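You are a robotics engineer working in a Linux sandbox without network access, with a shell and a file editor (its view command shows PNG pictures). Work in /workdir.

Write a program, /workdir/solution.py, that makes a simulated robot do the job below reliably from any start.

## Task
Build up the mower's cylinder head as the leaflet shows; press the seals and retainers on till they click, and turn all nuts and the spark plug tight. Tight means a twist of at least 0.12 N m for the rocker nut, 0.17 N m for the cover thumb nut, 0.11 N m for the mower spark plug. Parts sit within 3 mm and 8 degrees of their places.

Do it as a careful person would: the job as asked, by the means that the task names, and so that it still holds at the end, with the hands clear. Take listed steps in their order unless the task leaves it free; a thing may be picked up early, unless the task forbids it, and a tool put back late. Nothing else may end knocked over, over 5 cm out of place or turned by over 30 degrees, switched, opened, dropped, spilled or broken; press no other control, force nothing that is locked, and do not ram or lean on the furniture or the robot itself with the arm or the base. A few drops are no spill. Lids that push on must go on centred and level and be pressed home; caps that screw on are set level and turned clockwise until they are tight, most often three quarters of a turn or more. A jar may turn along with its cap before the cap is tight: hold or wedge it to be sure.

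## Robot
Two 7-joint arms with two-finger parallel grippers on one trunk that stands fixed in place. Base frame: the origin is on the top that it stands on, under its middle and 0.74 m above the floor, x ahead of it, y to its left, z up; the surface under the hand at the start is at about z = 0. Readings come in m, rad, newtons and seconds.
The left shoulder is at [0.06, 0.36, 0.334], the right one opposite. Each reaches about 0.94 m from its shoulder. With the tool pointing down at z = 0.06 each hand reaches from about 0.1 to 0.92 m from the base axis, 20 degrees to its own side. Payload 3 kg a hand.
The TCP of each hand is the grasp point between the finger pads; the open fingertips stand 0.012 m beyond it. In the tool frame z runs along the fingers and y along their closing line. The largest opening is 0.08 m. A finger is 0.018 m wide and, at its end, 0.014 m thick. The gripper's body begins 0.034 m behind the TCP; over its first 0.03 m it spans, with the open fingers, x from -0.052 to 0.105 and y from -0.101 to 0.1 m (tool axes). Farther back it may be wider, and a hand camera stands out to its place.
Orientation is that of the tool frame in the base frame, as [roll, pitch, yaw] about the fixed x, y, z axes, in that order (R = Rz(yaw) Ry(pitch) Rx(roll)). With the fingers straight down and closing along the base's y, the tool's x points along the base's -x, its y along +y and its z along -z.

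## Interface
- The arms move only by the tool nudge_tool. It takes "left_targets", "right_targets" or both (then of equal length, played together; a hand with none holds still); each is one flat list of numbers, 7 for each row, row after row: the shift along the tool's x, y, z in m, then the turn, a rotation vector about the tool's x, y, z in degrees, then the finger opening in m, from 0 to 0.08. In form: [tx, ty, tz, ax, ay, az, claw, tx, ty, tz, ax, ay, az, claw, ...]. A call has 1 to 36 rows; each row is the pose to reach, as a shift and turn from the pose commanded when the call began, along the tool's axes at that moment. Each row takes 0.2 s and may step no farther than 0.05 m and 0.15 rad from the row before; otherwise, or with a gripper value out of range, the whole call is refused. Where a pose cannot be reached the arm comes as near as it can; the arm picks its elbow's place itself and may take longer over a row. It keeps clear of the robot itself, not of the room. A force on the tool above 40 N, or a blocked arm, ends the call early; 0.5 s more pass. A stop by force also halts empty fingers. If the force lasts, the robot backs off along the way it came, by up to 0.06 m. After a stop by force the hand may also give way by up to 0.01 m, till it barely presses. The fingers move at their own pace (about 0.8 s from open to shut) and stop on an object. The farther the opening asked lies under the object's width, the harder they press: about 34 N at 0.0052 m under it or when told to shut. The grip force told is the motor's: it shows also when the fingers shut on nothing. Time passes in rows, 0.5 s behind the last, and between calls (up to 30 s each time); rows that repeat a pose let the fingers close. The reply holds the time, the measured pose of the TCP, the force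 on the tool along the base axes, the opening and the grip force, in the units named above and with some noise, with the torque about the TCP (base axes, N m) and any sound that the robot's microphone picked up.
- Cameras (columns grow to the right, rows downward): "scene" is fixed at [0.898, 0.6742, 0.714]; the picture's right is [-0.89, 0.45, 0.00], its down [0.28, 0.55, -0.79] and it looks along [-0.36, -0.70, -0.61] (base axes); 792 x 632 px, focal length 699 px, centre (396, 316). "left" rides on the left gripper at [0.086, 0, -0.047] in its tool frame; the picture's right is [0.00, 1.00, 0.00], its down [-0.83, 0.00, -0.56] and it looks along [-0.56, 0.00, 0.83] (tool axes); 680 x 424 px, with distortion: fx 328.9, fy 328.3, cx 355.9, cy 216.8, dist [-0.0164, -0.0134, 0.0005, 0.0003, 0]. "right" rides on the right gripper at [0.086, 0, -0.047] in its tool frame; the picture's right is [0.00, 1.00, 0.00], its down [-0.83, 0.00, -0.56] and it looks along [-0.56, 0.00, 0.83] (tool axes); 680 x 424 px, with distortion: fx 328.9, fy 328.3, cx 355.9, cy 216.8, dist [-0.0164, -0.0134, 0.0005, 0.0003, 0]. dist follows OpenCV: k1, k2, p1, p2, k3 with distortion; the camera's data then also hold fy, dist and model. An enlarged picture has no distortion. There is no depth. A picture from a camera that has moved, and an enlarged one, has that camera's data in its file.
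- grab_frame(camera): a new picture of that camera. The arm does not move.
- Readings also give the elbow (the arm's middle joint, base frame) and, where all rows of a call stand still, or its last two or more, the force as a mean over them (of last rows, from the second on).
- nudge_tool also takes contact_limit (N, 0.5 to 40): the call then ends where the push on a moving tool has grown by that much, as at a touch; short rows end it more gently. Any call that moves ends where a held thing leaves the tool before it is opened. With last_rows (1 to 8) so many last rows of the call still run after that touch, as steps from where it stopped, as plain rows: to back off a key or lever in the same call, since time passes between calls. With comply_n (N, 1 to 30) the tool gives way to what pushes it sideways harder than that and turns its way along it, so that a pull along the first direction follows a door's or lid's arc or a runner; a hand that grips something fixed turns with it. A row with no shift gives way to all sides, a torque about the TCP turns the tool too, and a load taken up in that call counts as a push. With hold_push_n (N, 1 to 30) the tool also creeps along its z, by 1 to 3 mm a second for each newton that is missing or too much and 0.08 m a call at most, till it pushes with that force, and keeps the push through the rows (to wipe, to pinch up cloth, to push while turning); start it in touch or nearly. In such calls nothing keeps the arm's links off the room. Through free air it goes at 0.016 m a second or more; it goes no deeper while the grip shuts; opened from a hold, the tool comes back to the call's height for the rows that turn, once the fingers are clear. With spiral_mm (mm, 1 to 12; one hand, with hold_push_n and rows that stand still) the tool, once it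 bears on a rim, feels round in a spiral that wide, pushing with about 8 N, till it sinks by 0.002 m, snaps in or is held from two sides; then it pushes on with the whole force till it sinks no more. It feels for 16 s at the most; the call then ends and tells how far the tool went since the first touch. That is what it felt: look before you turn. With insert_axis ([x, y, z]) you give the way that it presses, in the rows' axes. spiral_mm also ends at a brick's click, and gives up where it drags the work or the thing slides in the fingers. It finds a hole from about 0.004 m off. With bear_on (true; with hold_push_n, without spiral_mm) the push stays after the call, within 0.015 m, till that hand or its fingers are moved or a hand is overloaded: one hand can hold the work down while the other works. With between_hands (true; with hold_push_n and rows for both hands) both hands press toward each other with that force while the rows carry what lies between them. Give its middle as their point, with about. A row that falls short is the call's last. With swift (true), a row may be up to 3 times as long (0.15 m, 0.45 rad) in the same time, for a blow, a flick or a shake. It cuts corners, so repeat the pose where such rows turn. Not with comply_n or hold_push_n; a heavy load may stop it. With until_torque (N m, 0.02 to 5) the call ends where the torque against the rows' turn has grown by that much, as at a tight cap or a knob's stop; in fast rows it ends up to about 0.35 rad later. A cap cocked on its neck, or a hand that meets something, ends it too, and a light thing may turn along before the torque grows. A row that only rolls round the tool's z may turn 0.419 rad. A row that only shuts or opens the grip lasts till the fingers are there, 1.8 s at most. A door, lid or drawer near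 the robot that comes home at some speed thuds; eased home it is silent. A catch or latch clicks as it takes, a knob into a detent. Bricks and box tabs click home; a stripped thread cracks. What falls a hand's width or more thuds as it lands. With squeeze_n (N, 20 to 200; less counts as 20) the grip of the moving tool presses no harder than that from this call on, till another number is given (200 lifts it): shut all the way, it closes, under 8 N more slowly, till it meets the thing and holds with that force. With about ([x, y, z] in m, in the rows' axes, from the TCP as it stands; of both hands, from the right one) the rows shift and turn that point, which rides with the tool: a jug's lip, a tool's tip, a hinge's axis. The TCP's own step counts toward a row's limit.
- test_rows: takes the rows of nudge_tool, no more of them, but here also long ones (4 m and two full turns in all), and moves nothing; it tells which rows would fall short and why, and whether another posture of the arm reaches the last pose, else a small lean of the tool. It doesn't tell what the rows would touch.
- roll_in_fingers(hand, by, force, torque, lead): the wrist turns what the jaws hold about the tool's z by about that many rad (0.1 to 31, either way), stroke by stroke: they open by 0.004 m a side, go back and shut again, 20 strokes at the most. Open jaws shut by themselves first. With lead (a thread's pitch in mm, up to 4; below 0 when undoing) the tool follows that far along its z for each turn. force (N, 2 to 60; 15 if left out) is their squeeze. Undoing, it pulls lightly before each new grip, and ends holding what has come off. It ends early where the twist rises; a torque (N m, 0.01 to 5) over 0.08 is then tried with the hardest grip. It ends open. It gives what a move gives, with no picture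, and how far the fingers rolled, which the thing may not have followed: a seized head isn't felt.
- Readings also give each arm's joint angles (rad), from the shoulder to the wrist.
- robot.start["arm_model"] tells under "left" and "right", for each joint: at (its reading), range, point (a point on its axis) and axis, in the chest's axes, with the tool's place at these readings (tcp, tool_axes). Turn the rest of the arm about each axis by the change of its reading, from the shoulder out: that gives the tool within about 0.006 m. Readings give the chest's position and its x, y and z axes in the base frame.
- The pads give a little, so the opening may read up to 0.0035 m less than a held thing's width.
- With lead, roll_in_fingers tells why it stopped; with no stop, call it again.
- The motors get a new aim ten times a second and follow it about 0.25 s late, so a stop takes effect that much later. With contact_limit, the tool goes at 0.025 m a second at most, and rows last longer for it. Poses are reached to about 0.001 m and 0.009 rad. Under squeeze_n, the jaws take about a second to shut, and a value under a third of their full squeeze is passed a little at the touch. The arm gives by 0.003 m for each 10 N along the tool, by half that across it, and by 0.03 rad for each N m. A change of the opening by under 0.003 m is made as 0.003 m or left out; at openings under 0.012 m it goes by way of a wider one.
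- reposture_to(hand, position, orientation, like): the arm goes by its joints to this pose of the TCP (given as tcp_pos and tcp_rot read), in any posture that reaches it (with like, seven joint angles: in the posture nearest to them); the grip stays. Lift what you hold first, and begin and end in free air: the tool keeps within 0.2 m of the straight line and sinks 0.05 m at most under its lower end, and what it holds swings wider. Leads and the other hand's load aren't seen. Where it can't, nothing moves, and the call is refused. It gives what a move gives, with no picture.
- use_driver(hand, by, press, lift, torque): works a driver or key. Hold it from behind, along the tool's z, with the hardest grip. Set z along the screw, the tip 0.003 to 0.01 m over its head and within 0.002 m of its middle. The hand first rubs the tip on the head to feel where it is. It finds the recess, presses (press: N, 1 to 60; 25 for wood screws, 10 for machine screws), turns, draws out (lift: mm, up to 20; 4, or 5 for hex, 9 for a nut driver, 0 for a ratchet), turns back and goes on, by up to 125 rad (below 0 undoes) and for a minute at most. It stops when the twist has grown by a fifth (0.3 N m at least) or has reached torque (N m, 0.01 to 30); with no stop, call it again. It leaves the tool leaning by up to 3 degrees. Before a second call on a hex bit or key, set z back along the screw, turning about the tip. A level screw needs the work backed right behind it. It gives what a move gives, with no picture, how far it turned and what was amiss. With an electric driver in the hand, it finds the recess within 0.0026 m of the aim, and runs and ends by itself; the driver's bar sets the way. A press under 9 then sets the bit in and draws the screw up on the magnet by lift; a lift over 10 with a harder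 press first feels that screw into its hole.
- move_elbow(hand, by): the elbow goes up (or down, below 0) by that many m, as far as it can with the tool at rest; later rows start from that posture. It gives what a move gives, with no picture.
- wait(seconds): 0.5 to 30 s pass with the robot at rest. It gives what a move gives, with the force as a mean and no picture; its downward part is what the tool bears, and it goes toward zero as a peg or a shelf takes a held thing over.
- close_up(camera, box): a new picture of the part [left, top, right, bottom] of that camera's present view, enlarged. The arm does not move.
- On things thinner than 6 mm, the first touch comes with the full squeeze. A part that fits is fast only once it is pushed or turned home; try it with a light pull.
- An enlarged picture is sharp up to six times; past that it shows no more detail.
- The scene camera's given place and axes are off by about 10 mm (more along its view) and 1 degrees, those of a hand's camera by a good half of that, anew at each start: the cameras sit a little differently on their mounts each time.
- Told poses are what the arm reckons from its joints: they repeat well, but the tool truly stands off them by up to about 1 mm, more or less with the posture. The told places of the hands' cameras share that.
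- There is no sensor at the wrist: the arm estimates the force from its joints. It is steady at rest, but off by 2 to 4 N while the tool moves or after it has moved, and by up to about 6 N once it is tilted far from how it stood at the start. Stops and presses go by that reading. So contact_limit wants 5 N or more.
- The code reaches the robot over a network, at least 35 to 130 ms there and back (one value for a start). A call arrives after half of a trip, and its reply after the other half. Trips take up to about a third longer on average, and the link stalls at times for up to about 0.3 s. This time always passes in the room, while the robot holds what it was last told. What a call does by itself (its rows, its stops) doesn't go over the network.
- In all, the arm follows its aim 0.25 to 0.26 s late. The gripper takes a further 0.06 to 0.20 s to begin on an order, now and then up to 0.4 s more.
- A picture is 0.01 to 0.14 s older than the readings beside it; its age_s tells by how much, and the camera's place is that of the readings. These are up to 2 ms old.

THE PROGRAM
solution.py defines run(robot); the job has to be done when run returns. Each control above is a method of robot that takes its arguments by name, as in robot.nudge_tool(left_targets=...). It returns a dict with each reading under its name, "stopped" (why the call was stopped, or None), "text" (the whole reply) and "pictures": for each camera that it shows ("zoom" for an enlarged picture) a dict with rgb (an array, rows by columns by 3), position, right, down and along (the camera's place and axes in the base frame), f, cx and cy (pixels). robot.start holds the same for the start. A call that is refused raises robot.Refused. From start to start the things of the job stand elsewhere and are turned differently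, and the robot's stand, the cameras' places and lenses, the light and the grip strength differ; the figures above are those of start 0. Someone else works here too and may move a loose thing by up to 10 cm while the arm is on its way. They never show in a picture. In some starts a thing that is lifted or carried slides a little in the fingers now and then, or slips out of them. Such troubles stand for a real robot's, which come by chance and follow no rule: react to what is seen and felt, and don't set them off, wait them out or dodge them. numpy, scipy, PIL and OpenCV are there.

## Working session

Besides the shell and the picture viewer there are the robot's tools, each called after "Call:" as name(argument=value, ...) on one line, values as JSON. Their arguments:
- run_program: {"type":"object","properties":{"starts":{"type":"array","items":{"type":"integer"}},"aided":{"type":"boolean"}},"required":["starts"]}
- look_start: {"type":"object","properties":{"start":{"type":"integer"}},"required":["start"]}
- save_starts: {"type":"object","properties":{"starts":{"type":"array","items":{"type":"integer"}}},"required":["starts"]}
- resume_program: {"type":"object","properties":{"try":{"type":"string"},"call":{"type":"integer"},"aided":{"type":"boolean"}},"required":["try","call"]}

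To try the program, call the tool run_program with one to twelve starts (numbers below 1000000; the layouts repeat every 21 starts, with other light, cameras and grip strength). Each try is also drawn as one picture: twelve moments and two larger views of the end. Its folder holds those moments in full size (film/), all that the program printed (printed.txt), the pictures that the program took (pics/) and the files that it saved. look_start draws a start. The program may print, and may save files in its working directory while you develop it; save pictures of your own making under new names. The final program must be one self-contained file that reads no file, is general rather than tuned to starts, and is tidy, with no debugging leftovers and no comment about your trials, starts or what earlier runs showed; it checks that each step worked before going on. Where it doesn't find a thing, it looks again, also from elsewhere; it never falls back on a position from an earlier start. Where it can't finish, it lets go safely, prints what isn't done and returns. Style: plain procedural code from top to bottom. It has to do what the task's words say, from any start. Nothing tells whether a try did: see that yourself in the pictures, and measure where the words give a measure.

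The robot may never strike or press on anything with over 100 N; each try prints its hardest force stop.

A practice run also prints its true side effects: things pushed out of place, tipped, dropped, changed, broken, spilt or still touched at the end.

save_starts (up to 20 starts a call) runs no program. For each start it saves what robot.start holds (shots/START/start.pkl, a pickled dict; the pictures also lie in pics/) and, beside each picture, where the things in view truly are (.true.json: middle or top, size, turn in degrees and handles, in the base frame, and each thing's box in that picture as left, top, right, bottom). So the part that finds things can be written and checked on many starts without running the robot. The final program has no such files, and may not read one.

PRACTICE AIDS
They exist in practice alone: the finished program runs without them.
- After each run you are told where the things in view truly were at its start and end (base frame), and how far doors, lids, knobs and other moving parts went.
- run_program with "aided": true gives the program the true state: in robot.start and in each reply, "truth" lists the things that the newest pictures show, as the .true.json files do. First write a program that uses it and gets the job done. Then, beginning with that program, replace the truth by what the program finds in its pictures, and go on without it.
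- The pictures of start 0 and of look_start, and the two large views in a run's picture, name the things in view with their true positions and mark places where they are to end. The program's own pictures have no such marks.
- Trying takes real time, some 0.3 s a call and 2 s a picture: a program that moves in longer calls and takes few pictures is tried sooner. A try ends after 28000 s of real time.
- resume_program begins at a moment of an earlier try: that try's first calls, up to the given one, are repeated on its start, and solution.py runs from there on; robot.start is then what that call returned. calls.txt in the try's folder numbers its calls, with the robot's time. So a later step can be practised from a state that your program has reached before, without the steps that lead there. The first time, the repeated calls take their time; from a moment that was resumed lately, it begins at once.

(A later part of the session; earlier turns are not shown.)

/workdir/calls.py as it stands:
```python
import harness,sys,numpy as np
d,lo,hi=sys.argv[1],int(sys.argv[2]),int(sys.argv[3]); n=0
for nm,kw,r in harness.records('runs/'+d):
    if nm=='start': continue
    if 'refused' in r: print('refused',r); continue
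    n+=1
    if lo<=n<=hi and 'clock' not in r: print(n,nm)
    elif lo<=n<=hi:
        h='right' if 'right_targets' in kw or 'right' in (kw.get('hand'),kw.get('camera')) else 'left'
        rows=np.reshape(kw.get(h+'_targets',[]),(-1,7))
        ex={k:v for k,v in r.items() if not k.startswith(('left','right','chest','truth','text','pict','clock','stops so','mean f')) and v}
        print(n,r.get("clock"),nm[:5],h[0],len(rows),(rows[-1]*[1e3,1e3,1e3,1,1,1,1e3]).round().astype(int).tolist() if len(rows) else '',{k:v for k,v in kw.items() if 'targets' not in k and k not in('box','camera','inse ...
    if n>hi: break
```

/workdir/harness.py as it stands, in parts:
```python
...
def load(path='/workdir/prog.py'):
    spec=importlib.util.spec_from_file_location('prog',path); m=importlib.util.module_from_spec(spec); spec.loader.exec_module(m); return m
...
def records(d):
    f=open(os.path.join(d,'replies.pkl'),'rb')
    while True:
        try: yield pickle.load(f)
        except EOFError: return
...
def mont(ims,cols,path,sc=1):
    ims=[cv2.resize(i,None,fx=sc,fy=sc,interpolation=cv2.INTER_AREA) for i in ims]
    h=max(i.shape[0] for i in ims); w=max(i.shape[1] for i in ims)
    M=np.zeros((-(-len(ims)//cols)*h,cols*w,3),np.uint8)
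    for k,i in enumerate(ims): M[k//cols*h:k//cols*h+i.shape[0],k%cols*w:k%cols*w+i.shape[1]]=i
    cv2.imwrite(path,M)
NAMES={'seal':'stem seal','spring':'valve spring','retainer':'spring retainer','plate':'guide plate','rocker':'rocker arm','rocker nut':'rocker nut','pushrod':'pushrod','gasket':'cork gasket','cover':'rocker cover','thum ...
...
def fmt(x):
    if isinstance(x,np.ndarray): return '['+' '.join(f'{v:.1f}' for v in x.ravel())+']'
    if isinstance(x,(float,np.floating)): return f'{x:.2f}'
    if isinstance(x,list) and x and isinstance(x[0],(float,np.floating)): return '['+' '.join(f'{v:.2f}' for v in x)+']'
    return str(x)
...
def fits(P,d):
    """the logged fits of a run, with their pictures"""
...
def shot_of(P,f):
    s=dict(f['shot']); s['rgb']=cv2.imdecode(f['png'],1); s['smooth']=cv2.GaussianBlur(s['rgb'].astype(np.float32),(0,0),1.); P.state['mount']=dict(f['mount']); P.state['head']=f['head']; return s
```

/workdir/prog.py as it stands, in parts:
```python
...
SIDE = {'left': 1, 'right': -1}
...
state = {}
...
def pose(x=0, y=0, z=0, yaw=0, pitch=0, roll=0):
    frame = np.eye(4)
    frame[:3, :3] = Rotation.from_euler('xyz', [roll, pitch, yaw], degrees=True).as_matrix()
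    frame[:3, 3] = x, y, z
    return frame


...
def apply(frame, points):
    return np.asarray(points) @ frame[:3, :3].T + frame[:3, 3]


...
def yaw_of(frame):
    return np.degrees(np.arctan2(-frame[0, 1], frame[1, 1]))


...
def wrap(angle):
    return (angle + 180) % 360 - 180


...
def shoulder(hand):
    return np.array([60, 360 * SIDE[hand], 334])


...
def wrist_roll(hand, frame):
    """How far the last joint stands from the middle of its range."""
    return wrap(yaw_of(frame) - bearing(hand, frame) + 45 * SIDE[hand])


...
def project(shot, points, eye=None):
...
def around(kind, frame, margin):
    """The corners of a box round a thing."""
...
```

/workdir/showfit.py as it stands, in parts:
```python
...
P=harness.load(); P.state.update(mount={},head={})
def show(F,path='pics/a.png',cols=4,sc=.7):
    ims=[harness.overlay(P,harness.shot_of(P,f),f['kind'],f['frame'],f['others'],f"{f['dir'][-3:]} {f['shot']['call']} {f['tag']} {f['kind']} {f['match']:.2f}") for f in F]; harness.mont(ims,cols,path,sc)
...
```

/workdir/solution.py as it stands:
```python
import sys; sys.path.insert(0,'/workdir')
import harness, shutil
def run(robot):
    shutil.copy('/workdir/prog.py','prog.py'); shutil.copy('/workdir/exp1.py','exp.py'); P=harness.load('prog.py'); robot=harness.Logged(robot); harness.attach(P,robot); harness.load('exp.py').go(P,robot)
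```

View /workdir/start0/pics/000_scene.png

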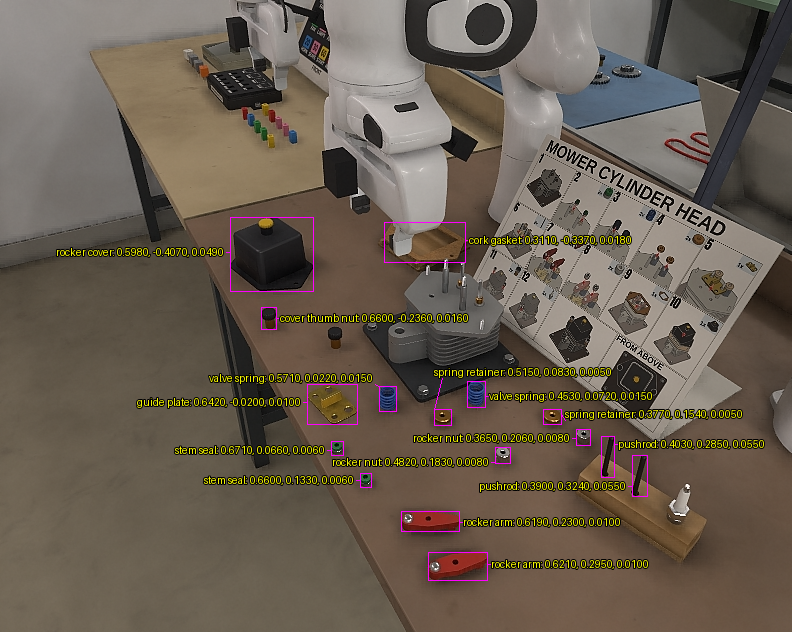

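```bash
cd /workdir; python3 brief.py 020_start1 020_start2 020_start5 020_start9 | cut -c1-900
```

```text
== runs/020_start1  [3 head 0.62] [22 calibrated right [415.5 40.7 84.5] 0.23 0.95] [45 calibrated left [415.3 39.8 85.8] 0.12 0.96] [49 leaflet [297.2 -34.0 0.8] 5.25 0.93]
49 74s seal: a.98 b.95 w13.5 h.81 h.88 v7.9 PT-0.91/22N S.91 ok
83 119s seal: a1 b.96 w13.5 h.90 h.98 v36.5 v36.4 @7.6(-0.1,0.4) PT-0.71/22N S.96 ok
119 162s spring: a1 b.75 w23.1 h.62 h.65 v2.1 S.74(0.3,-0.2,1.4) ok
141 190s spring: a1 b.72 w23.7 h.61 h.59 v1.6 S.74(-0.0,0.3,1.5) ok
160 216s retainer: a1 b.95 w23.4 h.85 h.84 v42.8 v33.7 @29.2(0.1,0.4) PT0.19/14N S.90 ok
192 257s retainer: a1 b.98 w22.9 h.84 h.84 v29.5 PT0.09/20N S.90 ok
226 296s plate: a.98 b.84 w5.2 h.87 h.88 v4.5 S.86<-0.3,2.0,-0.6> ok
244 318s pushrod: a.95(2.0,1.2,0.1) b1(-2.6,-0.9,0.1) w5.2 h.88(1.6,-0.7,0.8) h.78(-1.8,-0.4,0.1) v-49.3 S.00(-0.1,-0.5,2.4) [263 DOUBT pushrod [([439, 66, 82], 150.0, 0, [35, 129])]]
263 343s pushrod: a.97(2.0,1.0,0.1) b.97(-2.7,-0.7,0.1) w4.9 h.98(0.8,-1.0,1.0) h.85(-2.1,-0.2,0.0) v-49.4 S.97(-0.1,-0.2,2.1) ok
285 371s rocker: a1 b.96 w20.8 h.96 h.99 v39.0 S.93 ok
307 398s rocker: a1 b.86 w20.8 h.90 h.95 v54.2 v39.2 S.94 ok
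329 425s rocker nut: a.83 b.76 w16.9 h.71 h.64 v60.8 pullT0.0 t-.08 t-.07 t-.09 t.06 t.06 t-.06 t-.05 t-.02 t.01 [401 screwed rocker nut 14 0] S.82 ok
403 587s rocker nut: a.75 b.78 w16.4 h.71 h.67 v60.6 pullT0.0 t.11 t.14 t-.02 t.05 t-.08 t-.07 t-.11 t-.11 t-.12 [465 screwed rocker nut 14 0] S.81 ok
467 741s gasket: a1 b.76 w10.9 h.90 h.67(0.2,-0.1,-1.4) S.84(0.5,-0.4,2.7)<-2.3,0.3,0.1> [488 DOUBT gasket [([415, 40, 87], -90.0, 0, [85, 89])]]
488 770s cover: a.96 b.98 w25.2 h.95 h.92 v4.5 S.90 ok
510 801s thumb nut: a.56 b.81 w21.6 h.89 h.87 v16.0 pullT0.0 t.01 t.11 t-.03 t-.02 t-.03 t.05 t-.01 t.02 t.02 t.10 t.11 t.11 t.17 t.14 t-.06 t.03 t.05 t.03 t.01 t-.01 t.01 t-.07 t.16 t.05 t.17 t.06 t.00 t-.03 t-.04 t.16 [691 screwed thumb nut 53 1] S.67(-0.3,-0.4,1.3) ok
693 1087s thumb nut: a.54 b.73 w21.6 h.88 h.84 v16.3 pullT0.0 t-.03 t-.02 t.00 t-.02 t-.02 t-.02 t-.03 t.06 t.04 t.03 t.11 t-.02 t.04 t.03 t.04 t.05 t.05 t.09 t.09 t-.02 t-.10 t.02 t.06 t.05 t.01 t-.10 t.00 t-.08 t.06 t-.01 [837 screwed thumb nut 53 0] S.79(0.3,-0.1,1.1) ok
839 1334s plug: a.68 b.51 w12.2 h.62(1.1,-1.2,1.1) h.57(1.0,0.0,1.0) v-29.0 pullT0.0 t.08 t-.07 t-.01 t.13 t.14 t.00 t.03 t.06 t.09 t.07 t.06 t.01 t.10 t.14 t.08 t.05 t.09 t.06 t.10 t.12 t.07 t.12 t.09 t-.02 [989 screwed plug 41 0] S.67(0.2,0.4,-1.6) ok
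== runs/020_start2  [3 head 0.97] [22 calibrated right [415.1 40.2 85.5] -0.09 0.96] [45 calibrated left [415.1 40.2 85.7] 0.27 0.96] [49 leaflet [285.5 -53.6 0.7] 2.25 0.93]
49 76s seal: a1 b.00 [54 TROUBLE the seal is no longer where it was [([641, 181, 6], 99.0, 0, [0, 12]), ([588, 143, 6], 87.0, 0, [0, 12])]] [56 truth [([641, 181, 6], 99.0, 0, [0, 12]), ([615, 119, 6], 87.0, 0, [0, 12])]] a.98 b.98 w13.9 h.85 h.86 v26.8 v7.5 PT-1.37/23N S.89 ok
95 138s seal: a1 b.98 w13.9 h.79 h.90 v23.3 v7.3 PT-1.37/25N S.91 ok
131 180s spring: a1 b.68 w23.4 h.61(-1.4,-0.6,1.5) h.59 v4.2 v4.1 @3.9(0.3,1.2) v3.9 v3.6 @2.6(0.1,0.0) v2.5 v2.6 @1.8(-1.3,-1.4) S.88(1.7,-0.2,1.6)<0.1,-4.4,-0.0> ok
161 252s spring: a1 [164 make room spring left] a1 b.78 w23.4 h.55(-0.1,-0.7,2.0)<-0.0,-3.2,-0.0> [177 put down spring [455.0 190.2 0.7]] a1 b.78 w23.0 h.64 h.64 v4.4 v4.4 @4.8(-1.8,1.4) v4.6 v3.9 @2.7(0.5,0.2) v2.4 v2.4 @1.3(-0.2,-0.2) S.74(0.2,0.7,1.6) ok
212 357s retainer: a1 b.95 w23.8 h.95 [!226 thud stopped in row 6 (left hand): the held thing left the tool; the commanded pose is now the me] [226 TROUBLE the left arm did not get to its place [([496, 154, 5], 126.0, 0, [0, 11]), ([515, 314, 6], 119.0, 4, [-1, 12])]] [228 truth [([496, 154, 5], 126.0, 0, [0, 11]), ([515, 314, 5], 119.0, 0, [0, 11])]] a1 [235 make room retainer left] a1 b.98 w23.0 h.70<-0.0,-2.1,0.0> [248 put down retainer [505.0 190.2 0.7]] [!249 None stopped in row 6 (left hand): the held thing left the tool; the commanded pose is now the me] [249 TROUBLE the left arm did not get to its place [([509, 205, 5], 126.0, 0, [0, 11]), ([515, 314, 5], 119.0, 0, [0, 11])]] [251 truth [([509, 205, 5], 126.0, 0, [0, 11]), ([515, 314, 5], 119.0, 0, [0, 11])]] a1 b.95 w23.8 h.96 h.93 v42.4 v39.9 @29.1(-0.2,0.1) PT-0.17/21N S.93(0.1,0.0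,1.1) ok
290 475s retainer: a1 b.97 w23.2 h.95 h.93 v37.4 v28.9 PT-0.27/18N S.90 ok
324 514s plate: a.98 b.87 w4.9 h.84 h.79 v43.2 v5.3 S.92 ok
347 544s pushrod: a.98(1.8,1.7,0.1) [352 TROUBLE the left arm did not get to its place [([232, 250, 55], 65.0, 2, [8, 102]), ([250, 289, 55], 65.0, 2, [8, 102])]] [354 truth [([232, 250, 55], 65.0, 2, [8, 102]), ([250, 289, 55], 65.0, 2, [8, 102])]] a.99(1.8,1.6,0.1) [362 TROUBLE the left arm did not get to its place [([232, 250, 55], 65.0, 2, [8, 102]), ([250, 289, 55], 65.0, 2, [8, 102])]] [364 truth [([232, 250, 55], 65.0, 2, [8, 102]), ([250, 289, 55], 65.0, 2, [8, 102])]] a.98(1.7,1.5,0.1) [372 TROUBLE the left arm did not get to its place [([232, 250, 55], 65.0, 2, [8, 102]), ([250, 289, 55], 65.0, 2, [8, 102])]] [374 truth [([232, 250, 55], 65.0, 2, [8, 102]), ([250, 289, 55], 65.0, 2, [8, 102])]]
378 583s pushrod: a1(1.8,1.7,0.1) [382 TROUBLE the left arm did not get to its place [([232, 250, 55], 65.0, 2, [8, 102]), ([250, 289, 55], 65.0, 2, [8, 102])]] [384 truth [([232, 250, 55], 65.0, 2, [8, 102]), ([250, 289, 55], 65.0, 2, [8, 102])]] a.98(1.8,1.7,0.1) [392 TROUBLE the left arm did not get to its place [([232, 250, 55], 65.0, 2, [8, 102]), ([250, 289, 55], 65.0, 2, [8, 102])]] [394 truth [([232, 250, 55], 65.0, 2, [8, 102]), ([250, 289, 55], 65.0, 2, [8, 102])]]
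== runs/020_start5  [3 head 0.98] [22 calibrated right [414.9 40.0 85.0] -0.02 0.95] [45 calibrated left [414.3 40.6 84.8] -0.23 0.95] [49 leaflet [302.0 -27.1 -0.2] 1.66 0.93]
49 77s seal: a1 b.97 w13.7 h.87 h.87 v7.5 PT-0.47/22N S.94 ok
82 123s seal: a1 [85 make room seal left] a1 b.98 w12.8 h.81 [96 put down seal [480.0 190.6 -0.2]] a1 b.96 w14.0 h.78 h.87 v37.1 v37.1 @7.3(-0.6,-0.9) PT-0.77/24N S.90 ok
137 243s spring: a1 b.73 w23.9 h.58 h.61 v1.7 S.70(0.1,0.1,1.4) ok
159 272s spring: a1(0.6,1.9,-0.0) b.73 w23.8 h.69 h.58 v2.1 S.76(0.5,-0.2,1.8) ok
181 300s retainer: a1 b.95 w23.8 h.93 h.85 [!200 snap stopped in row 5 (left hand): the force on the tool changed by as much as was asked; the com] v27.9 [!213 None stopped in row 2 (left hand): the force on the tool passed its limit at 42 N (the readings a] PF0.53/0N PF0.63/34N [!240 None stopped in row 2 (left hand): the force on the tool passed its limit at 44 N (the readings a] PF0.53/-1N [241 TROUBLE the retainer did not click [([601, 119, 5], 122.0, 0, [0, 11]), ([385, 66, 118], 158.0, 0, [112, 123])]] [243 truth [([601, 119, 5], 122.0, 0, [0, 11]), ([385, 66, 118], 158.0, 0, [112, 123])]] a1 b.98 w23.8 h.92 h.85 v43.3 v38.1 @37.8(0.3,0.1) v37.9 v37.9 @37.8(-0.4,-0.3) v37.9 v37.8 @37.8(-0.2,0.4) [274 TROUBLE the retainer does not go down onto its place [([385, 66, 128], -177.0, 0, [123, 133]), ([385, 66, 118], 156.0, 0, [112, 123])]] [276 truth [([385, 66, 128], -177.0, 0, [123, 13
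316 485s retainer: [346 TROUBLE no retainer is to be found [([385, 66, 128], -177.0, 0, [123, 133]), ([385, 66, 118], 156.0, 0, [112, 123])]] [348 truth [([385, 66, 128], -177.0, 0, [123, 133]), ([385, 66, 118], 156.0, 0, [112, 123])]] [382 TROUBLE no retainer is to be found [([385, 66, 128], -177.0, 0, [123, 133]), ([385, 66, 118], 156.0, 0, [112, 123])]] [384 truth [([385, 66, 128], -177.0, 0, [123, 133]), ([385, 66, 118], 156.0, 0, [112, 123])]] [418 TROUBLE no retainer is to be found [([385, 66, 128], -177.0, 0, [123, 133]), ([385, 66, 118], 156.0, 0, [112, 123])]] [420 truth [([385, 66, 128], -177.0, 0, [123, 133]), ([385, 66, 118], 156.0, 0, [112, 123])]]
424 666s plate: a.90 b.87 w5.0 h.86 h.83 v3.5 S.77 ok
446 694s pushrod: a.97(2.0,1.3,0.1) [450 TROUBLE the left arm did not get to its place [([308, 287, 55], 111.0, 2, [8, 102]), ([293, 326, 55], 111.0, 2, [8, 102])]] [452 truth [([308, 287, 55], 111.0, 2, [8, 102]), ([293, 326, 55], 111.0, 2, [8, 102])]] a.98(1.9,1.1,0.1) [460 TROUBLE the left arm did not get to its place [([308, 287, 55], 111.0, 2, [8, 102]), ([293, 326, 55], 111.0, 2, [8, 102])]] [462 truth [([308, 287, 55], 111.0, 2, [8, 102]), ([293, 326, 55], 111.0, 2, [8, 102])]]
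== runs/020_start9  [3 head 0.96] [22 calibrated right [414.9 -59.8 85.7] 0.26 0.95] [45 calibrated left [414.5 -59.9 86.1] 0.26 0.95] [49 leaflet [288.6 56.5 1.1] 2.98 0.94]
49 76s seal: a1 b.97 w13.8 h.82 h.87 v37.3 v37.2 @7.7(-0.6,0.3) PT-1.71/20N S.91 ok
85 126s seal: a1 b.97 w12.7 h.81 h.82 v36.5 v7.8 PT-1.71/26N S.91 ok
122 170s spring: a1 b.70 w23.8 h.63 h.57 v2.7 v2.7 @2.6(-1.7,1.0) v2.4 v2.4 @1.0(1.2,-1.8) S.72(0.5,-0.6,1.4) ok
149 225s spring: a.78 b.08 [154 TROUBLE the spring is no longer where it was [([385, -35, 100], 155.0, 0, [85, 115]), ([651, 120, 15], 68.0, 0, [0, 30])]] [156 truth [([385, -35, 100], 155.0, 0, [85, 115]), ([651, 121, 15], 68.0, 0, [0, 30])]] a1(3.6,0.7,-0.1) b.75 w23.0 h.62 h.57 v2.7 v2.7 @2.4(-2.5,1.2) v2.2 v2.1 S.75(0.0,0.3,1.4) ok
188 278s retainer: a1 b.97 w22.7 h.84 h.87 v29.5 PT-0.61/18N S.92 ok
222 317s retainer: a1 b.98 w23.0 h.93 h.80 v29.4 PT-0.51/20N S.86 ok
257 359s plate: a.97 b.79 w5.1 h.75 h.82 v4.5 S.85(-0.3,-0.1,1.1) ok
279 389s pushrod: a.97(2.0,1.0,0.0) b.96(-3.2,0.2,0.1) w5.4 h.95(1.0,-1.6,0.6) h.81 v-49.6 S.97 ok
302 422s pushrod: a.98(2.1,0.6,0.0) b1(-2.9,0.2,0.1) w5.4 h.89(0.4,-1.7,1.0) h.77 v-49.5 S.00 ok
324 451s rocker: a1 b.99 w20.5 h.97 h.97 v38.9 S.94 ok
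346 478s rocker: a1 b.97 w20.5 h.95 h.92 v39.3 S.92 ok
368 504s rocker nut: a.82 b.79 w16.5 h.65 h.66 v60.5 pullT0.0 t.06 t.02 t.11 t.11 t.25 [417 screwed rocker nut 10 3] S.90 ok
419 625s rocker nut: a.75 b.82 w16.5 h.76 h.71 v60.6 pullT0.0 t.20 t.26 t.23 [469 screwed rocker nut 8 3] S.83 ok
471 735s gasket: a1 b.90 w0.0 [483 TROUBLE the gasket is not in the hand [([280, -284, 18], 108.0, 0, [16, 20])]] [485 truth [([280, -284, 18], 108.0, 0, [16, 20])]] a1 b.86 w0.0 [500 TROUBLE the gasket is not in the hand [([280, -284, 18], 108.0, 0, [16, 20])]] [502 truth [([280, -284, 18], 108.0, 0, [16, 20])]] a1 b.85 w0.0 [517 TROUBLE the gasket is not in the hand [([280, -284, 18], 108.0, 0, [16, 20])]] [519 truth [([280, -284, 18], 108.0, 0, [16, 20])]]
523 801s cover: a.97 b.98 w25.4 h.96 h.89 v2.7 S.94(-0.1,1.1,-4.1) [545 DOUBT cover [([415, -59, 134], 90.0, 0, [85, 182])]]
545 833s thumb nut: a.52 b.81 w21.6 h.91 h.90 v15.7 pullT0.2 t-.02 t-.05 t-.01 t-.05 t-.10 t-.04 t-.01 t.24 t.17 t.12 t.11 t.22 t.17 t.12 t.17 t.31 t.11 t.17 t.22 t.25 [668 screwed thumb nut 43 3] S.71(-0.2,-0.3,1.1) ok
670 1042s thumb nut: a.62 b.68 w21.3 h.74 h.89 v16.1 pullT0.0 t-.01 t.01 t.02 t.06 t.07 t-.01 t.12 t.33 t.17 t.25 [772 screwed thumb nut 33 3] S.80(0.2,0.1,1.1) ok
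774 1221s plug: a.64 b.57 w11.9 h.68(1.4,-2.4,1.0) h.62(1.2,0.0,0.8) v-24.6 v-24.6 @-25.1(-2.0,0.8) v-25.2 v-24.9 @-25.9(1.5,2.4) v-26.0 v-26.0 @-37.2(0.3,-0.4) pullF4.7 v-31.0 pullF8.3 v-31.1 pullF7.4 v-30.9 [819 TROUBLE the thread of the plug does not take [([505, -56, 89], -161.0, 57, [59, 119])]] [821 truth [([505, -56, 88], -161.0, 57, [58, 118])]] [855 TROUBLE no plug is to be found [([615, -63, 10], 127.0, 90, [0, 21])]] [857 truth [([615, -63, 10], 127.0, 90, [0, 21])]] [891 TROUBLE no plug is to be found [([615, -63, 10], 127.0, 90, [0, 21])]] [893 truth [([615, -63, 10], 127.0, 90, [0, 21])]]
```

```bash
cd /workdir; cat > slides.py <<'E'
"""true place of the held part in the tool frame, call by call; prints changes"""
import harness,sys,numpy as np
from numpy.linalg import inv,norm
P=harness.load()
def go(d):
    n=0; cur={'left':None,'right':None}; lifts=0; out=[]
    for nm,kw,r in harness.records('runs/'+d):
        if nm=='start' or 'refused' in r: continue
        n+=1
        if 'left_tcp_pos' not in r or not r.get('truth'): continue
        for h in cur:
            T=P.pose(*np.multiply(r[h+'_tcp_pos'],1000),*np.degrees(r[h+'_tcp_rot'])[::-1])
            if r[h+'_grasp_force']<8: cur[h]=None; continue
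            near=[(norm(np.array(t['centre'])*1000-T[:3,3]),t) for t in r['truth'] if any(v in t['name'] for v in harness.NAMES.values())]
            if cur[h]: near=[x for x in near if x[1]['name']==cur[h]['name']]
            if not near: continue
            dd,t=min(near,key=lambda x:x[0])
            p=P.apply(inv(T),np.array(t['centre'])*1000)
            if cur[h] is None:
                if dd<70: cur[h]=dict(name=t['name'],p=p,z0=T[2,3],tilt=t['tilt'],up=False,t0=r['clock'])
                continue
            c=cur[h]
            if T[2,3]>c['z0']+30 and not c['up']: c['up']=True; lifts+=1
            if c['up'] and (norm(p-c['p'])>1.9 or abs(t['tilt']-c['tilt'])>2):
                out.append(f"  {n} {c['name']} t+{r['clock']-c['t0']:.1f} z{T[2,3]:.0f} d={harness.fmt(p-c['p'])} tilt {c['tilt']}->{t['tilt']} {'touch' if 'contact_limit' in kw or 'hold_push_n' in kw else ''}"); c['p']=p; c['tilt']=t['tilt']
                if dd>90: cur[h]=None
    print(d,'lifts',lifts); print('\n'.join(o for o in out if '-a' in sys.argv or 'touch' not in o))
for d in sys.argv[1:]:
    if '_' in d: go(d)
E
python3 slides.py 019_start2 019_start5 019_start7 019_start9 020_start1 020_start2 020_start5 020_start9 021_start1 021_start22 021_start43 021_start64 | head -70; python3 calls.py 020_start2 219 227; python3 calls.py 020_start2 243 250
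```

```text
019_start2 lifts 0

019_start5 lifts 0

019_start7 lifts 0

019_start9 lifts 0

020_start1 lifts 16
  483 cork gasket t+8.4 z132 d=[1.7 1.0 -0.0] tilt 0->0 
020_start2 lifts 10
  178 valve spring t+3.6 z40 d=[-0.1 0.0 0.3] tilt 0->3 
  226 spring retainer t+2.8 z188 d=[-40.6 -51.3 170.2] tilt 0->0 
  249 spring retainer t+3.0 z123 d=[36.0 3.7 99.9] tilt 0->0 
020_start5 lifts 8

020_start9 lifts 17

021_start1 lifts 1

021_start22 lifts 1

021_start43 lifts 1

021_start64 lifts 1

219 369.3 nudge l 6 [0, 0, 28, 0, 0, 0, 36] {'contact_limit': 8} -> [535.8, 274.6, 17.5] [180, 0, 120] F [0.5, -0.1, 1.7] w 35.9  
220 370.2 nudge l 2 [0, -1, 1, 0, 0, 0, 36]  -> [535.2, 273.9, 16.3] [180, 0, 120] F [0.3, 0.1, 2.8] w 35.9  
221 371.2 nudge l 2 [0, 0, -1, 0, 0, 0, 36]  -> [534.5, 274.5, 17.4] [-180, 0, 120] F [-0.6, -1.9, 0.4] w 35.9  
222 372.2 nudge l 2 [0, 0, 0, 0, 0, 0, 36]  -> [535.3, 274.0, 17.3] [180, 0, 120] F [-0.4, -0.7, 0.3] w 35.9  
223 373.4 nudge l 1 [0, 0, 0, 0, 0, 0, 0]  -> [536.0, 274.7, 17.4] [180, 0, 120] F [1.8, -0.2, 1.2] w 23.8  
224 374.5 nudge l 3 [0, 0, -45, 0, 0, 0, 0]  -> [535.1, 275.0, 61.7] [180, 0, 120] F [2.4, -1.2, -0.6] w 23.8  
225 close_up
226 376.2 nudge l 14 [-106, -234, -97, 0, 0, -60, 0]  -> [501.4, 218.3, 187.8] [180, 0, 136] F [0.8, 0.2, 2.2] w 0.0  {'stopped': 'stopped in row 6 (left hand): the held thing left the tool; the commanded pose is now the measured one', 'heard': 'thud', 'stopped in row 6 (left hand)': 'the held thing left the tool; th
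227 grab_frame
243 413.5 nudge l 2 [0, 0, 0, 0, 0, 0, 36]  -> [496.4, 156.0, 17.1] [180, 15, 90] F [1.3, -0.3, 0.2] w 37.0  
244 414.5 nudge l 2 [-1, 0, 0, 0, 0, 0, 36]  -> [495.8, 155.0, 16.9] [180, 15, 90] F [1.7, -1.6, -0.9] w 37.0  
245 415.5 nudge l 2 [0, 0, 0, 0, 0, 0, 36]  -> [496.4, 155.8, 17.3] [180, 15, 90] F [0.5, -1.6, 0.4] w 37.0  
246 416.6 nudge l 1 [0, 0, 0, 0, 0, 0, 0]  -> [496.5, 155.7, 17.2] [-180, 15, 90] F [-1.6, -0.3, 1.4] w 23.0  
247 417.8 nudge l 3 [-11, 0, -44, 0, 0, 0, 0]  -> [496.0, 155.2, 62.2] [-180, 15, 90] F [1.1, -0.8, 1.2] w 23.0  
248 close_up
249 419.6 nudge l 9 [44, 9, 24, 0, 2, 0, 0]  -> [504.7, 192.7, 122.6] [180, 12, 90] F [1.3, -0.3, 2.8] w 0.0  {'stopped': 'stopped in row 6 (left hand): the held thing left the tool; the commanded pose is now the measured one', 'stopped in row 6 (left hand)': 'the held thing left the tool; the commanded pose 
250 grab_frame
```

```bash
cd /workdir; grep -l "squeeze_n\|until_torque" runs/*/solution.py runs/*/exp.py runs/*/calls.txt 2>/dev/null; for d in 013 014 016 017 018; do echo "== $d"; grep -n -i "hex\|pried\|crack" runs/${d}_start0/printed.txt | head -5 | cut -c1-300; done; grep -l crack runs/*/calls.txt runs/*/printed.txt runs/*/log.txt
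```

```text
runs/012_start0/solution.py
runs/013_start0/solution.py
runs/014_start0/solution.py
runs/017_start0/solution.py
runs/018_start0/solution.py
== 013
== 014
== 016
== 017
== 018
33:tohex 482.1 [510.3 -60.1  77.6] yaw 30.2 q7 0.834 F [0.9, -0.6, 1.4] M [0.13, 0.03, 0.17] w 0.036    wall 3.3
35:hex 484.1 [509.9 -59.8  77.6] yaw 25.2 q7 0.798 F [1.0, -0.4, 0.6] M [0.33, 0.01, 0.31] w 0.0231   [] wall 2.0
36:hex 484.9 [510.  -59.9  77.5] yaw 20.0 q7 0.763 F [-0.5, 1.1, 2.4] M [0.15, -0.01, 0.54] w 0.0231   [] wall 1.7
37:hex 485.8 [509.7 -59.9  77.8] yaw 14.7 q7 0.724 F [2.9, -1.9, -0.9] M [0.18, 0.07, 0.31] w 0.0231   [] wall 1.7
38:hex 486.6 [510.2 -59.9  77.8] yaw 9.9 q7 0.684 F [1.8, -3.3, 0.9] M [0.25, 0.0, 0.07] w 0.0227   [] wall 2.1
```

```bash
cd /workdir; sed -n 1,200p runs/018_start0/solution.py | tail -42 | cut -c1-220; sed -n '33,75p' runs/018_start0/printed.txt | cut -c1-150 | awk '{$3="";$4="";$5="";print}' | sed 's/wall.*//; s/q7 [0-9.-]*//' | cut -c1-90
```

```text
import sys; sys.path.insert(0,'/workdir')
from dev import *
import dev
def cone(h,p,a,b,tilt,w,step=8.4):
    n=int(np.ceil(abs(b-a)/step)); return [(p,ori(a+(b-a)*i/n,tilt),w) for i in range(1,n+1)]
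def run(robot):
    init(robot); h='left'
    try:
        settle(); print(T('spark',h),T('spark','scene'))
        p=pose(h)[0]; sh('first',path(h,cone(h,p,0,-40,35,0)),T('spark',h))
        a=-40
        for k in range(30):
            p=hp(.094,0,.0189-min(k*.0003,.008))
            if k%2: 
                path(h,[(p,ori(-40,35),.02)]); r0=path(h,cone(h,p,-40,50,35,.02,23),swift=True)
                r=path(h,[(p,ori(50,35),0)]+cone(h,p,50,-40,35,0))
            else: r=path(h,[(p,ori(-40,35),.02)]+cone(h,p,-40,50,35,.02)+[(p,ori(50,35),0)]+cone(h,p,50,-40,35,0))
            t=T('spark',h); sh(f's{k}',r,t)
            if k>3 and t and last and abs(t[0][1]-last[0][1])<5: break
            last=t
        path(h,[(p,ori(-40,35),.036)]); path(h,cone(h,p,-40,30,35,.036)); snap(h,box(345,300,1.8),'seated')
        q=hp(.094,0,-.008); sh('tohex',goto(h,q,ori(30,40),.036,step=.004,contact_limit=8)); snap(h,box(345,300,1.8),'hex')
        sh('shut',turn(h,0,0),T('spark',h)); snap(h,box(345,300,1.8),'hex')
        for a in range(30,-40,-5): sh('hex',path(h,cone(h,q,a,a-5,40,0)),T('spark',h))
        turn(h,0,.036); goto(h,q,ori(0,40),.036); rel(h,[.05,0,.1],.036,n=4); goto(h,[.45,.38,.35],ori(0))
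        h='right'; dev.H0[:]=[.41583,-.061,.085]
        goto(h,hp(0,-.08,.14),ori(125),.029); q=hp(0,-.08,.046); exact(h,q,ori(125),.029)
        for w in (.029,0):
            for X in (.12,.16,.2,.24,.28,.32):
                o=[]
                for n in (3,3,8):
                    turn(h,0,w); r=turn(h,70,w,n=n,until_torque=X); o.append((bool(r['stopped']),r['right_moment'][2]))
                    turn(h,0,.029); goto(h,q,ori(125),.029)
                print(w,X,o,T('thumb'),flush=True)
        r=call('roll_in_fingers',hand=h,by=1.0,force=60,torque=.2,lead=1.0); show('roll',r,h); print(T('thumb'))
    finally: save()
tohex 482.1    yaw 30.2  F [0.9, -0.6, 1.4] M [0.13, 0.03, 0.17] w 0.036 
shut 483.1    yaw 30.2  F [-0.6, 1.1, 1.9] M [0.23, -0.01, 0.19] w 0.0231 [] 
hex 484.1    yaw 25.2  F [1.0, -0.4, 0.6] M [0.33, 0.01, 0.31] w 0.0231 [] 
hex 484.9    yaw 20.0  F [-0.5, 1.1, 2.4] M [0.15, -0.01, 0.54] w 0.0231 [] 
hex 485.8    yaw 14.7  F [2.9, -1.9, -0.9] M [0.18, 0.07, 0.31] w 0.0231 [] 
hex 486.6    yaw 9.9  F [1.8, -3.3, 0.9] M [0.25, 0.0, 0.07] w 0.0227 [] 
hex 487.5    yaw 5.0  F [2.8, -4.4, 1.6] M [0.31, 0.02, 0.11] w 0.0224 [] 
hex 488.4    yaw -0.3  F [3.8, -5.6, 1.6] M [0.41, 0.07, -0.09] w 0.0217 [] 
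hex 489.2    yaw -5.3  F [3.3, -6.8, 1.0] M [0.35, -0.06, -0.08] w 0.021 [] 
hex 490.1    yaw -9.9  F [0.9, -5.1, 2.4] M [0.26, 0.13, 0.09] w 0.0203 [] 
hex 491.0    yaw -14.4  F [0.7, -8.3, 1.4] M [0.37, 0.09, 0.43] w 0.0203 [] 
hex 491.9    yaw -19.9  F [0.7, -11.1, 1.3] M [0.42, 0.0, 0.5] w 0.021 [] 
hex 492.7    yaw -24.9  F [-0.6, -9.6, 1.9] M [0.51, 0.17, 0.63] w 0.0217 [] 
hex 493.6    yaw -30.1  F [-0.5, -9.7, 2.7] M [0.29, -0.02, 0.62] w 0.0224 [] 
hex 494.4    yaw -35.4  F [-1.5, -13.1, 1.4] M [0.38, 0.01, 0.55] w 0.0227 [] 
hex 495.3    yaw -40.4  F [-0.8, -14.3, 1.2] M [0.47, 0.18, 0.43] w 0.0231 [] 
0.029 0.12    -0.24), (True, 0.11)] [([0.415, -0.14, 0.109], 101.0, 0, [0.093, 0.125])]
0.029 0.16    -0.11), (True, 0.17)] [([0.415, -0.14, 0.109], 102.0, 0, [0.093, 0.125])]
0.029 0.2    0.0), (False, 0.05)] [([0.415, -0.14, 0.109], 102.0, 0, [0.093, 0.125])]
0.029 0.24    0.06), (False, 0.03)] [([0.415, -0.14, 0.109], 103.0, 0, [0.093, 0.125])]
0.029 0.28    -0.03), (False, 0.05)] [([0.415, -0.14, 0.109], 104.0, 0, [0.093, 0.125])]
0.029 0.32    -0.07), (False, -0.11)] [([0.415, -0.14, 0.109], 104.0, 0, [0.093, 0.125])]
0 0.12    0.09), (True, 0.08)] [([0.415, -0.14, 0.109], 104.0, 0, [0.093, 0.125])]
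0 0.16    -0.05), (True, -0.08)] [([0.415, -0.14, 0.109], 105.0, 0, [0.093, 0.125])]
0 0.2    0.03), (True, 0.04)] [([0.415, -0.14, 0.109], 103.0, 0, [0.093, 0.125])]
0 0.24    0.05), (True, 0.04)] [([0.415, -0.14, 0.109], 100.0, 0, [0.093, 0.125])]
0 0.28    0.07), (False, 0.08)] [([0.415, -0.14, 0.109], 95.0, 0, [0.093, 0.125])]
0 0.32    0.03), (True, 0.14)] [([0.415, -0.14, 0.109], 92.0, 0, [0.093, 0.125])]
roll 726.5    134.2] [3.137, -0.005, -1.995] F [-0.2, 0.4, 1.1] M [-0.09, -0.01, -0.02] w 
[([0.415, -0.14,    [0.093, 0.125])]
```

```bash
cd /workdir; cat > kin.py <<'E'
import harness,sys,numpy as np,pickle
from numpy.linalg import inv,norm
P=harness.load()
st=pickle.load(open('shots/0/start.pkl','rb')); print([np.degrees(j['range']).round().tolist() for j in st['arm_model']['left']['joints']] if isinstance(st['arm_model']['left'],dict) else st['arm_model']['left'])
D=[]
for d in sys.argv[1:]:
    for nm,kw,r in harness.records('runs/'+d):
        if nm!='nudge_tool' or 'refused' in r: continue
        h='left' if 'left_targets' in kw else 'right'
        T=P.pose(*np.multiply(r[h+'_tcp_pos'],1000),*np.degrees(r[h+'_tcp_rot'])[::-1]); D.append((h,T,np.degrees(r[h+'_joint angles']),np.array(r[h+'_elbow'])*1000))
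for hh in (0,75,150,225,300):
    e=[]
    for h,T,q,el in D:
        l=P.apply(inv(T),P.shoulder(h)+[0,0,hh]); e.append(P.wrap(np.degrees(np.arctan2(l[1],l[0]))+45*P.SIDE[h]-q[6]))
    e=np.array(e); print(hh,np.percentile(e,[0,1,10,50,90,99,100]).round())
e=np.array([P.wrap(P.wrist_roll(h,T)-q[6]) for h,T,q,el in D]); print('old',np.percentile(e,[0,1,10,50,90,99,100]).round())
Q=np.array([q for h,T,q,el in D if h=='left']); print(Q.min(0).round(),Q.max(0).round())
E
python3 kin.py 020_start1 020_start2 020_start9 2>&1 | cut -c1-600
```

```text
Traceback (most recent call last):
  File "/workdir/kin.py", line 4, in <module>
    st=pickle.load(open('shots/0/start.pkl','rb')); print([np.degrees(j['range']).round().tolist() for j in st['arm_model']['left']['joints']] if isinstance(st['arm_model']['left'],dict) else st['arm_model']['left'])
                                                                                                            ~~~~~~~~~~~~~~~~~~~~~~~^^^^^^^^^^
KeyError: 'joints'
```

```bash
cd /workdir; python3 - <<'E'
import pickle
st=pickle.load(open('shots/0/start.pkl','rb')); print(str(st['arm_model']['left'])[:1300])
E
sed -i '4s/; print.*//' kin.py; python3 kin.py 020_start1 020_start2 020_start9 2>&1 | cut -c1-600; grep -l test_rows runs/*/calls.txt
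```

```text
{'at': [0.37036, 0.18466, 0.07261, 1.76034, -0.01414, 1.19677, 0.44663], 'range': [[-2.86234, 2.86234], [-1.72788, 1.72788], [-2.86234, 2.86234], [0.10472, 3.03687], [-2.86234, 2.86234], [-0.57596, 3.12414], [-3.64774, 2.07694]], 'point': [[0.06, 0.36, 0.0], [0.06, 0.36, 0.0], [0.1141, 0.339, 0.3107], [0.1873, 0.3042, 0.2956], [0.5374, 0.1377, 0.2322], [0.5374, 0.1377, 0.2322], [0.6168, 0.0997, 0.1252]], 'axis': [[0.0, 0.0, -1.0], [0.3619, 0.9322, 0.0], [-0.1712, 0.0664, -0.983], [0.4274, 0.904, -0.0133], [-0.8396, 0.4023, 0.365], [0.4321, 0.9018, -0.0001], [-0.0003, 0.0002, 1.0]], 'slides': [False, False, False, False, False, False, False], 'tcp': [0.6168, 0.0996, 0.0252], 'tool_axes': [[-1.0, 0.0003, -0.0003], [0.0003, 1.0, -0.0002], [0.0003, -0.0002, -1.0]]}
0 [-147.  -64.    2.   39.  106.  143.  172.]
75 [-147.  -63.    2.   39.  106.  143.  172.]
150 [-147.  -63.    3.   39.  106.  143.  172.]
225 [-147.  -62.    4.   39.  106.  143.  172.]
300 [-147.  -62.    5.   39.  105.  143.  172.]
old [-147.  -64.    2.   40.  106.  146.  172.]
[-127.  -54.  -14.   64.  -68.    4. -203.] [ 39.  81. 148. 174. 111. 116. 106.]
```

```bash
cd /workdir; sed -i 's/-q\[6\])/-(q[6]+45)*P.SIDE[h])/g' kin.py; cat >> kin.py <<'E'
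B=sorted(zip(abs(e),range(len(e))))[::-1]
for a,i in B[:400:40]:
    h,T,q,el=D[i]; print(h,round(e[i]),T[:3,3].round(),round(P.yaw_of(T)),round(np.degrees(np.arccos(-T[2,2]))),q.round())
E
python3 kin.py 020_start1 020_start2 020_start9 2>&1 | cut -c1-600
```

```text
0 [-45. -42. -25.  -2.  21.  39.  86.]
75 [-44. -40. -25.  -2.  18.  39.  79.]
150 [-42. -40. -25.  -3.  17.  39.  72.]
225 [-41. -40. -25.  -3.  17.  39.  65.]
300 [-40. -40. -25.  -3.  17.  39.  58.]
old [-53. -47. -26.  -2.  27.  39. 110.]
[-127.  -54.  -14.   64.  -68.    4. -203.] [ 39.  81. 148. 174. 111. 116. 106.]
left 110 [449. 165.  30.] -70 30 [  15.   23.   12.  142.  111.   17. -153.]
left -41 [415.  20. 132.] -125 0 [-34.  45.  76. 134. -61.  52. -41.]
left -38 [458. 325.  20.] -30 1 [-27.  24.  22. 150. -50.  12.  12.]
left -34 [548. 232.  18.] -18 0 [-24.  36.  33. 131. -48.  26.  31.]
left -32 [415.  20. 132.] -55 0 [-28.  32.  69. 136. -47.  42.  21.]
left 32 [509.  40. 104.] 42 35 [ 12.  29.  16. 117.  32.  53.  46.]
left 31 [509.  40. 103.] 42 35 [ 12.  29.  16. 117.  31.  53.  46.]
left -30 [375. 381.  73.] -40 35 [  0.  11.   4. 150. -26.  52. -13.]
left -29 [415.  20. 132.] -55 0 [-25.  28.  66. 136. -42.  39.  19.]
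left -27 [415.  14. 158.] 126 0 [ -29.   26.   72.  136.  -38.   42. -163.]
```

```bash
cd /workdir; cat > swiv.py <<'E'
import harness,sys,numpy as np
from numpy.linalg import inv,norm
P=harness.load()
for d in sys.argv[1:]:
    n=0; o={'left':[],'right':[]}
    for nm,kw,r in harness.records('runs/'+d):
        if nm=='start' or 'refused' in r: continue
        n+=1
        if nm!='nudge_tool': continue
        h='left' if 'left_targets' in kw else 'right'
        T=P.pose(*np.multiply(r[h+'_tcp_pos'],1000),*np.degrees(r[h+'_tcp_rot'])[::-1]); el=np.array(r[h+'_elbow'])*1000-P.shoulder(h)
        a=P.apply(T,[0,0,-210])-P.shoulder(h); a/=norm(a); side=np.cross([0,0,1],a); side/=norm(side); up=np.cross(a,side)
        o[h].append((n,round(np.degrees(np.arctan2(el@side,el@up))),round(el[2]+334)))
    for h in o:
        A=np.array(o[h]); k=max(1,len(A)//22); print(d,h,'low',A[:,2].min(),' '.join('%d:%d'%tuple(max(A[i:i+k],key=lambda x:abs(x[1]))[:2]) for i in range(0,len(A),k)))
E
python3 swiv.py 020_start1 020_start2 020_start9
```

```text
020_start1 left low 480 56:12 87:13 108:6 148:16 199:11 233:20 282:12 314:17 336:9 369:28 392:21 435:31 454:27 713:1 741:1 769:1 797:1 858:9 860:11 895:12 920:13 944:12 972:12
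020_start1 right low 511 5:-9 474:-4 485:-18 495:-11 516:-22 519:-22 533:-14 539:-14 548:-14 557:-14 566:-13 575:-12 585:-12 594:-11 602:-10 611:-9 620:-9 629:-9 638:-8 647:-8 658:-8 666:-8 676:-8 688:-8 694:13
020_start2 left low 433 2:6 68:14 73:14 99:17 102:18 115:8 138:22 140:22 153:7 170:-3 191:11 200:13 219:14 233:15 262:17 269:-26 277:-26 291:-30 310:-24 325:-36 332:-35 352:61 372:62 395:61
020_start2 right low 586 1:-5 5:-7 8:-3 11:-2 14:-4 17:-7 20:-6 23:3 25:-5 27:0 59:0 60:0 231:0 232:0 254:0 255:0 357:0 358:0 367:0 368:0 377:0 378:0 387:0 388:0 397:0 398:0
020_start9 left low 381 4:7 91:12 95:12 128:10 153:15 186:9 229:11 264:27 276:23 331:30 335:30 393:-49 414:-55 418:-54 455:-52 679:63 692:41 732:32 756:46 762:46 790:43 813:36 880:-36
020_start9 right low 539 1:-4 476:-8 489:-34 506:-35 523:-34 530:19 546:17 554:14 567:1 574:0 583:0 592:0 601:0 610:0 619:0 628:0 637:0 646:0 655:0 671:5 839:-16 875:-17 885:-11
```

```bash
cd /workdir; cat > raw.py <<'E'
import harness,sys,numpy as np,cv2
P=harness.load(); P.state.update(mount={},head={})
ims=[]
for a in sys.argv[1:]:
    d,sel=a.split(':'); sel=sel.split(',')
    for f in harness.fits(P,'runs/'+d):
        if str(f['shot']['call']) in sel or f['kind'].replace(' ','')+'/'+f['tag'].replace(' ','') in sel:
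            s=harness.shot_of(P,f); px=P.project(s,P.around(f['kind'],f['frame'],2)); c=(px.max(0)+px.min(0))/2; h=(px.max(0)-px.min(0)).max()/2
            M=np.array([[160/h,0,160-c[0]*160/h],[0,160/h,160-c[1]*160/h]]); ims.append(cv2.warpAffine(np.ascontiguousarray(s['rgb'][:,:,::-1]),M,(320,320),flags=cv2.INTER_CUBIC))
harness.mont(ims[:12],4,'pics/a.png')
E
python3 raw.py 020_start9:plug/above,plug/before,plug/inhand 020_start1:thumbnut/above,thumbnut/before,rockernut/above,rockernut/before
```

```text
(no output)
```

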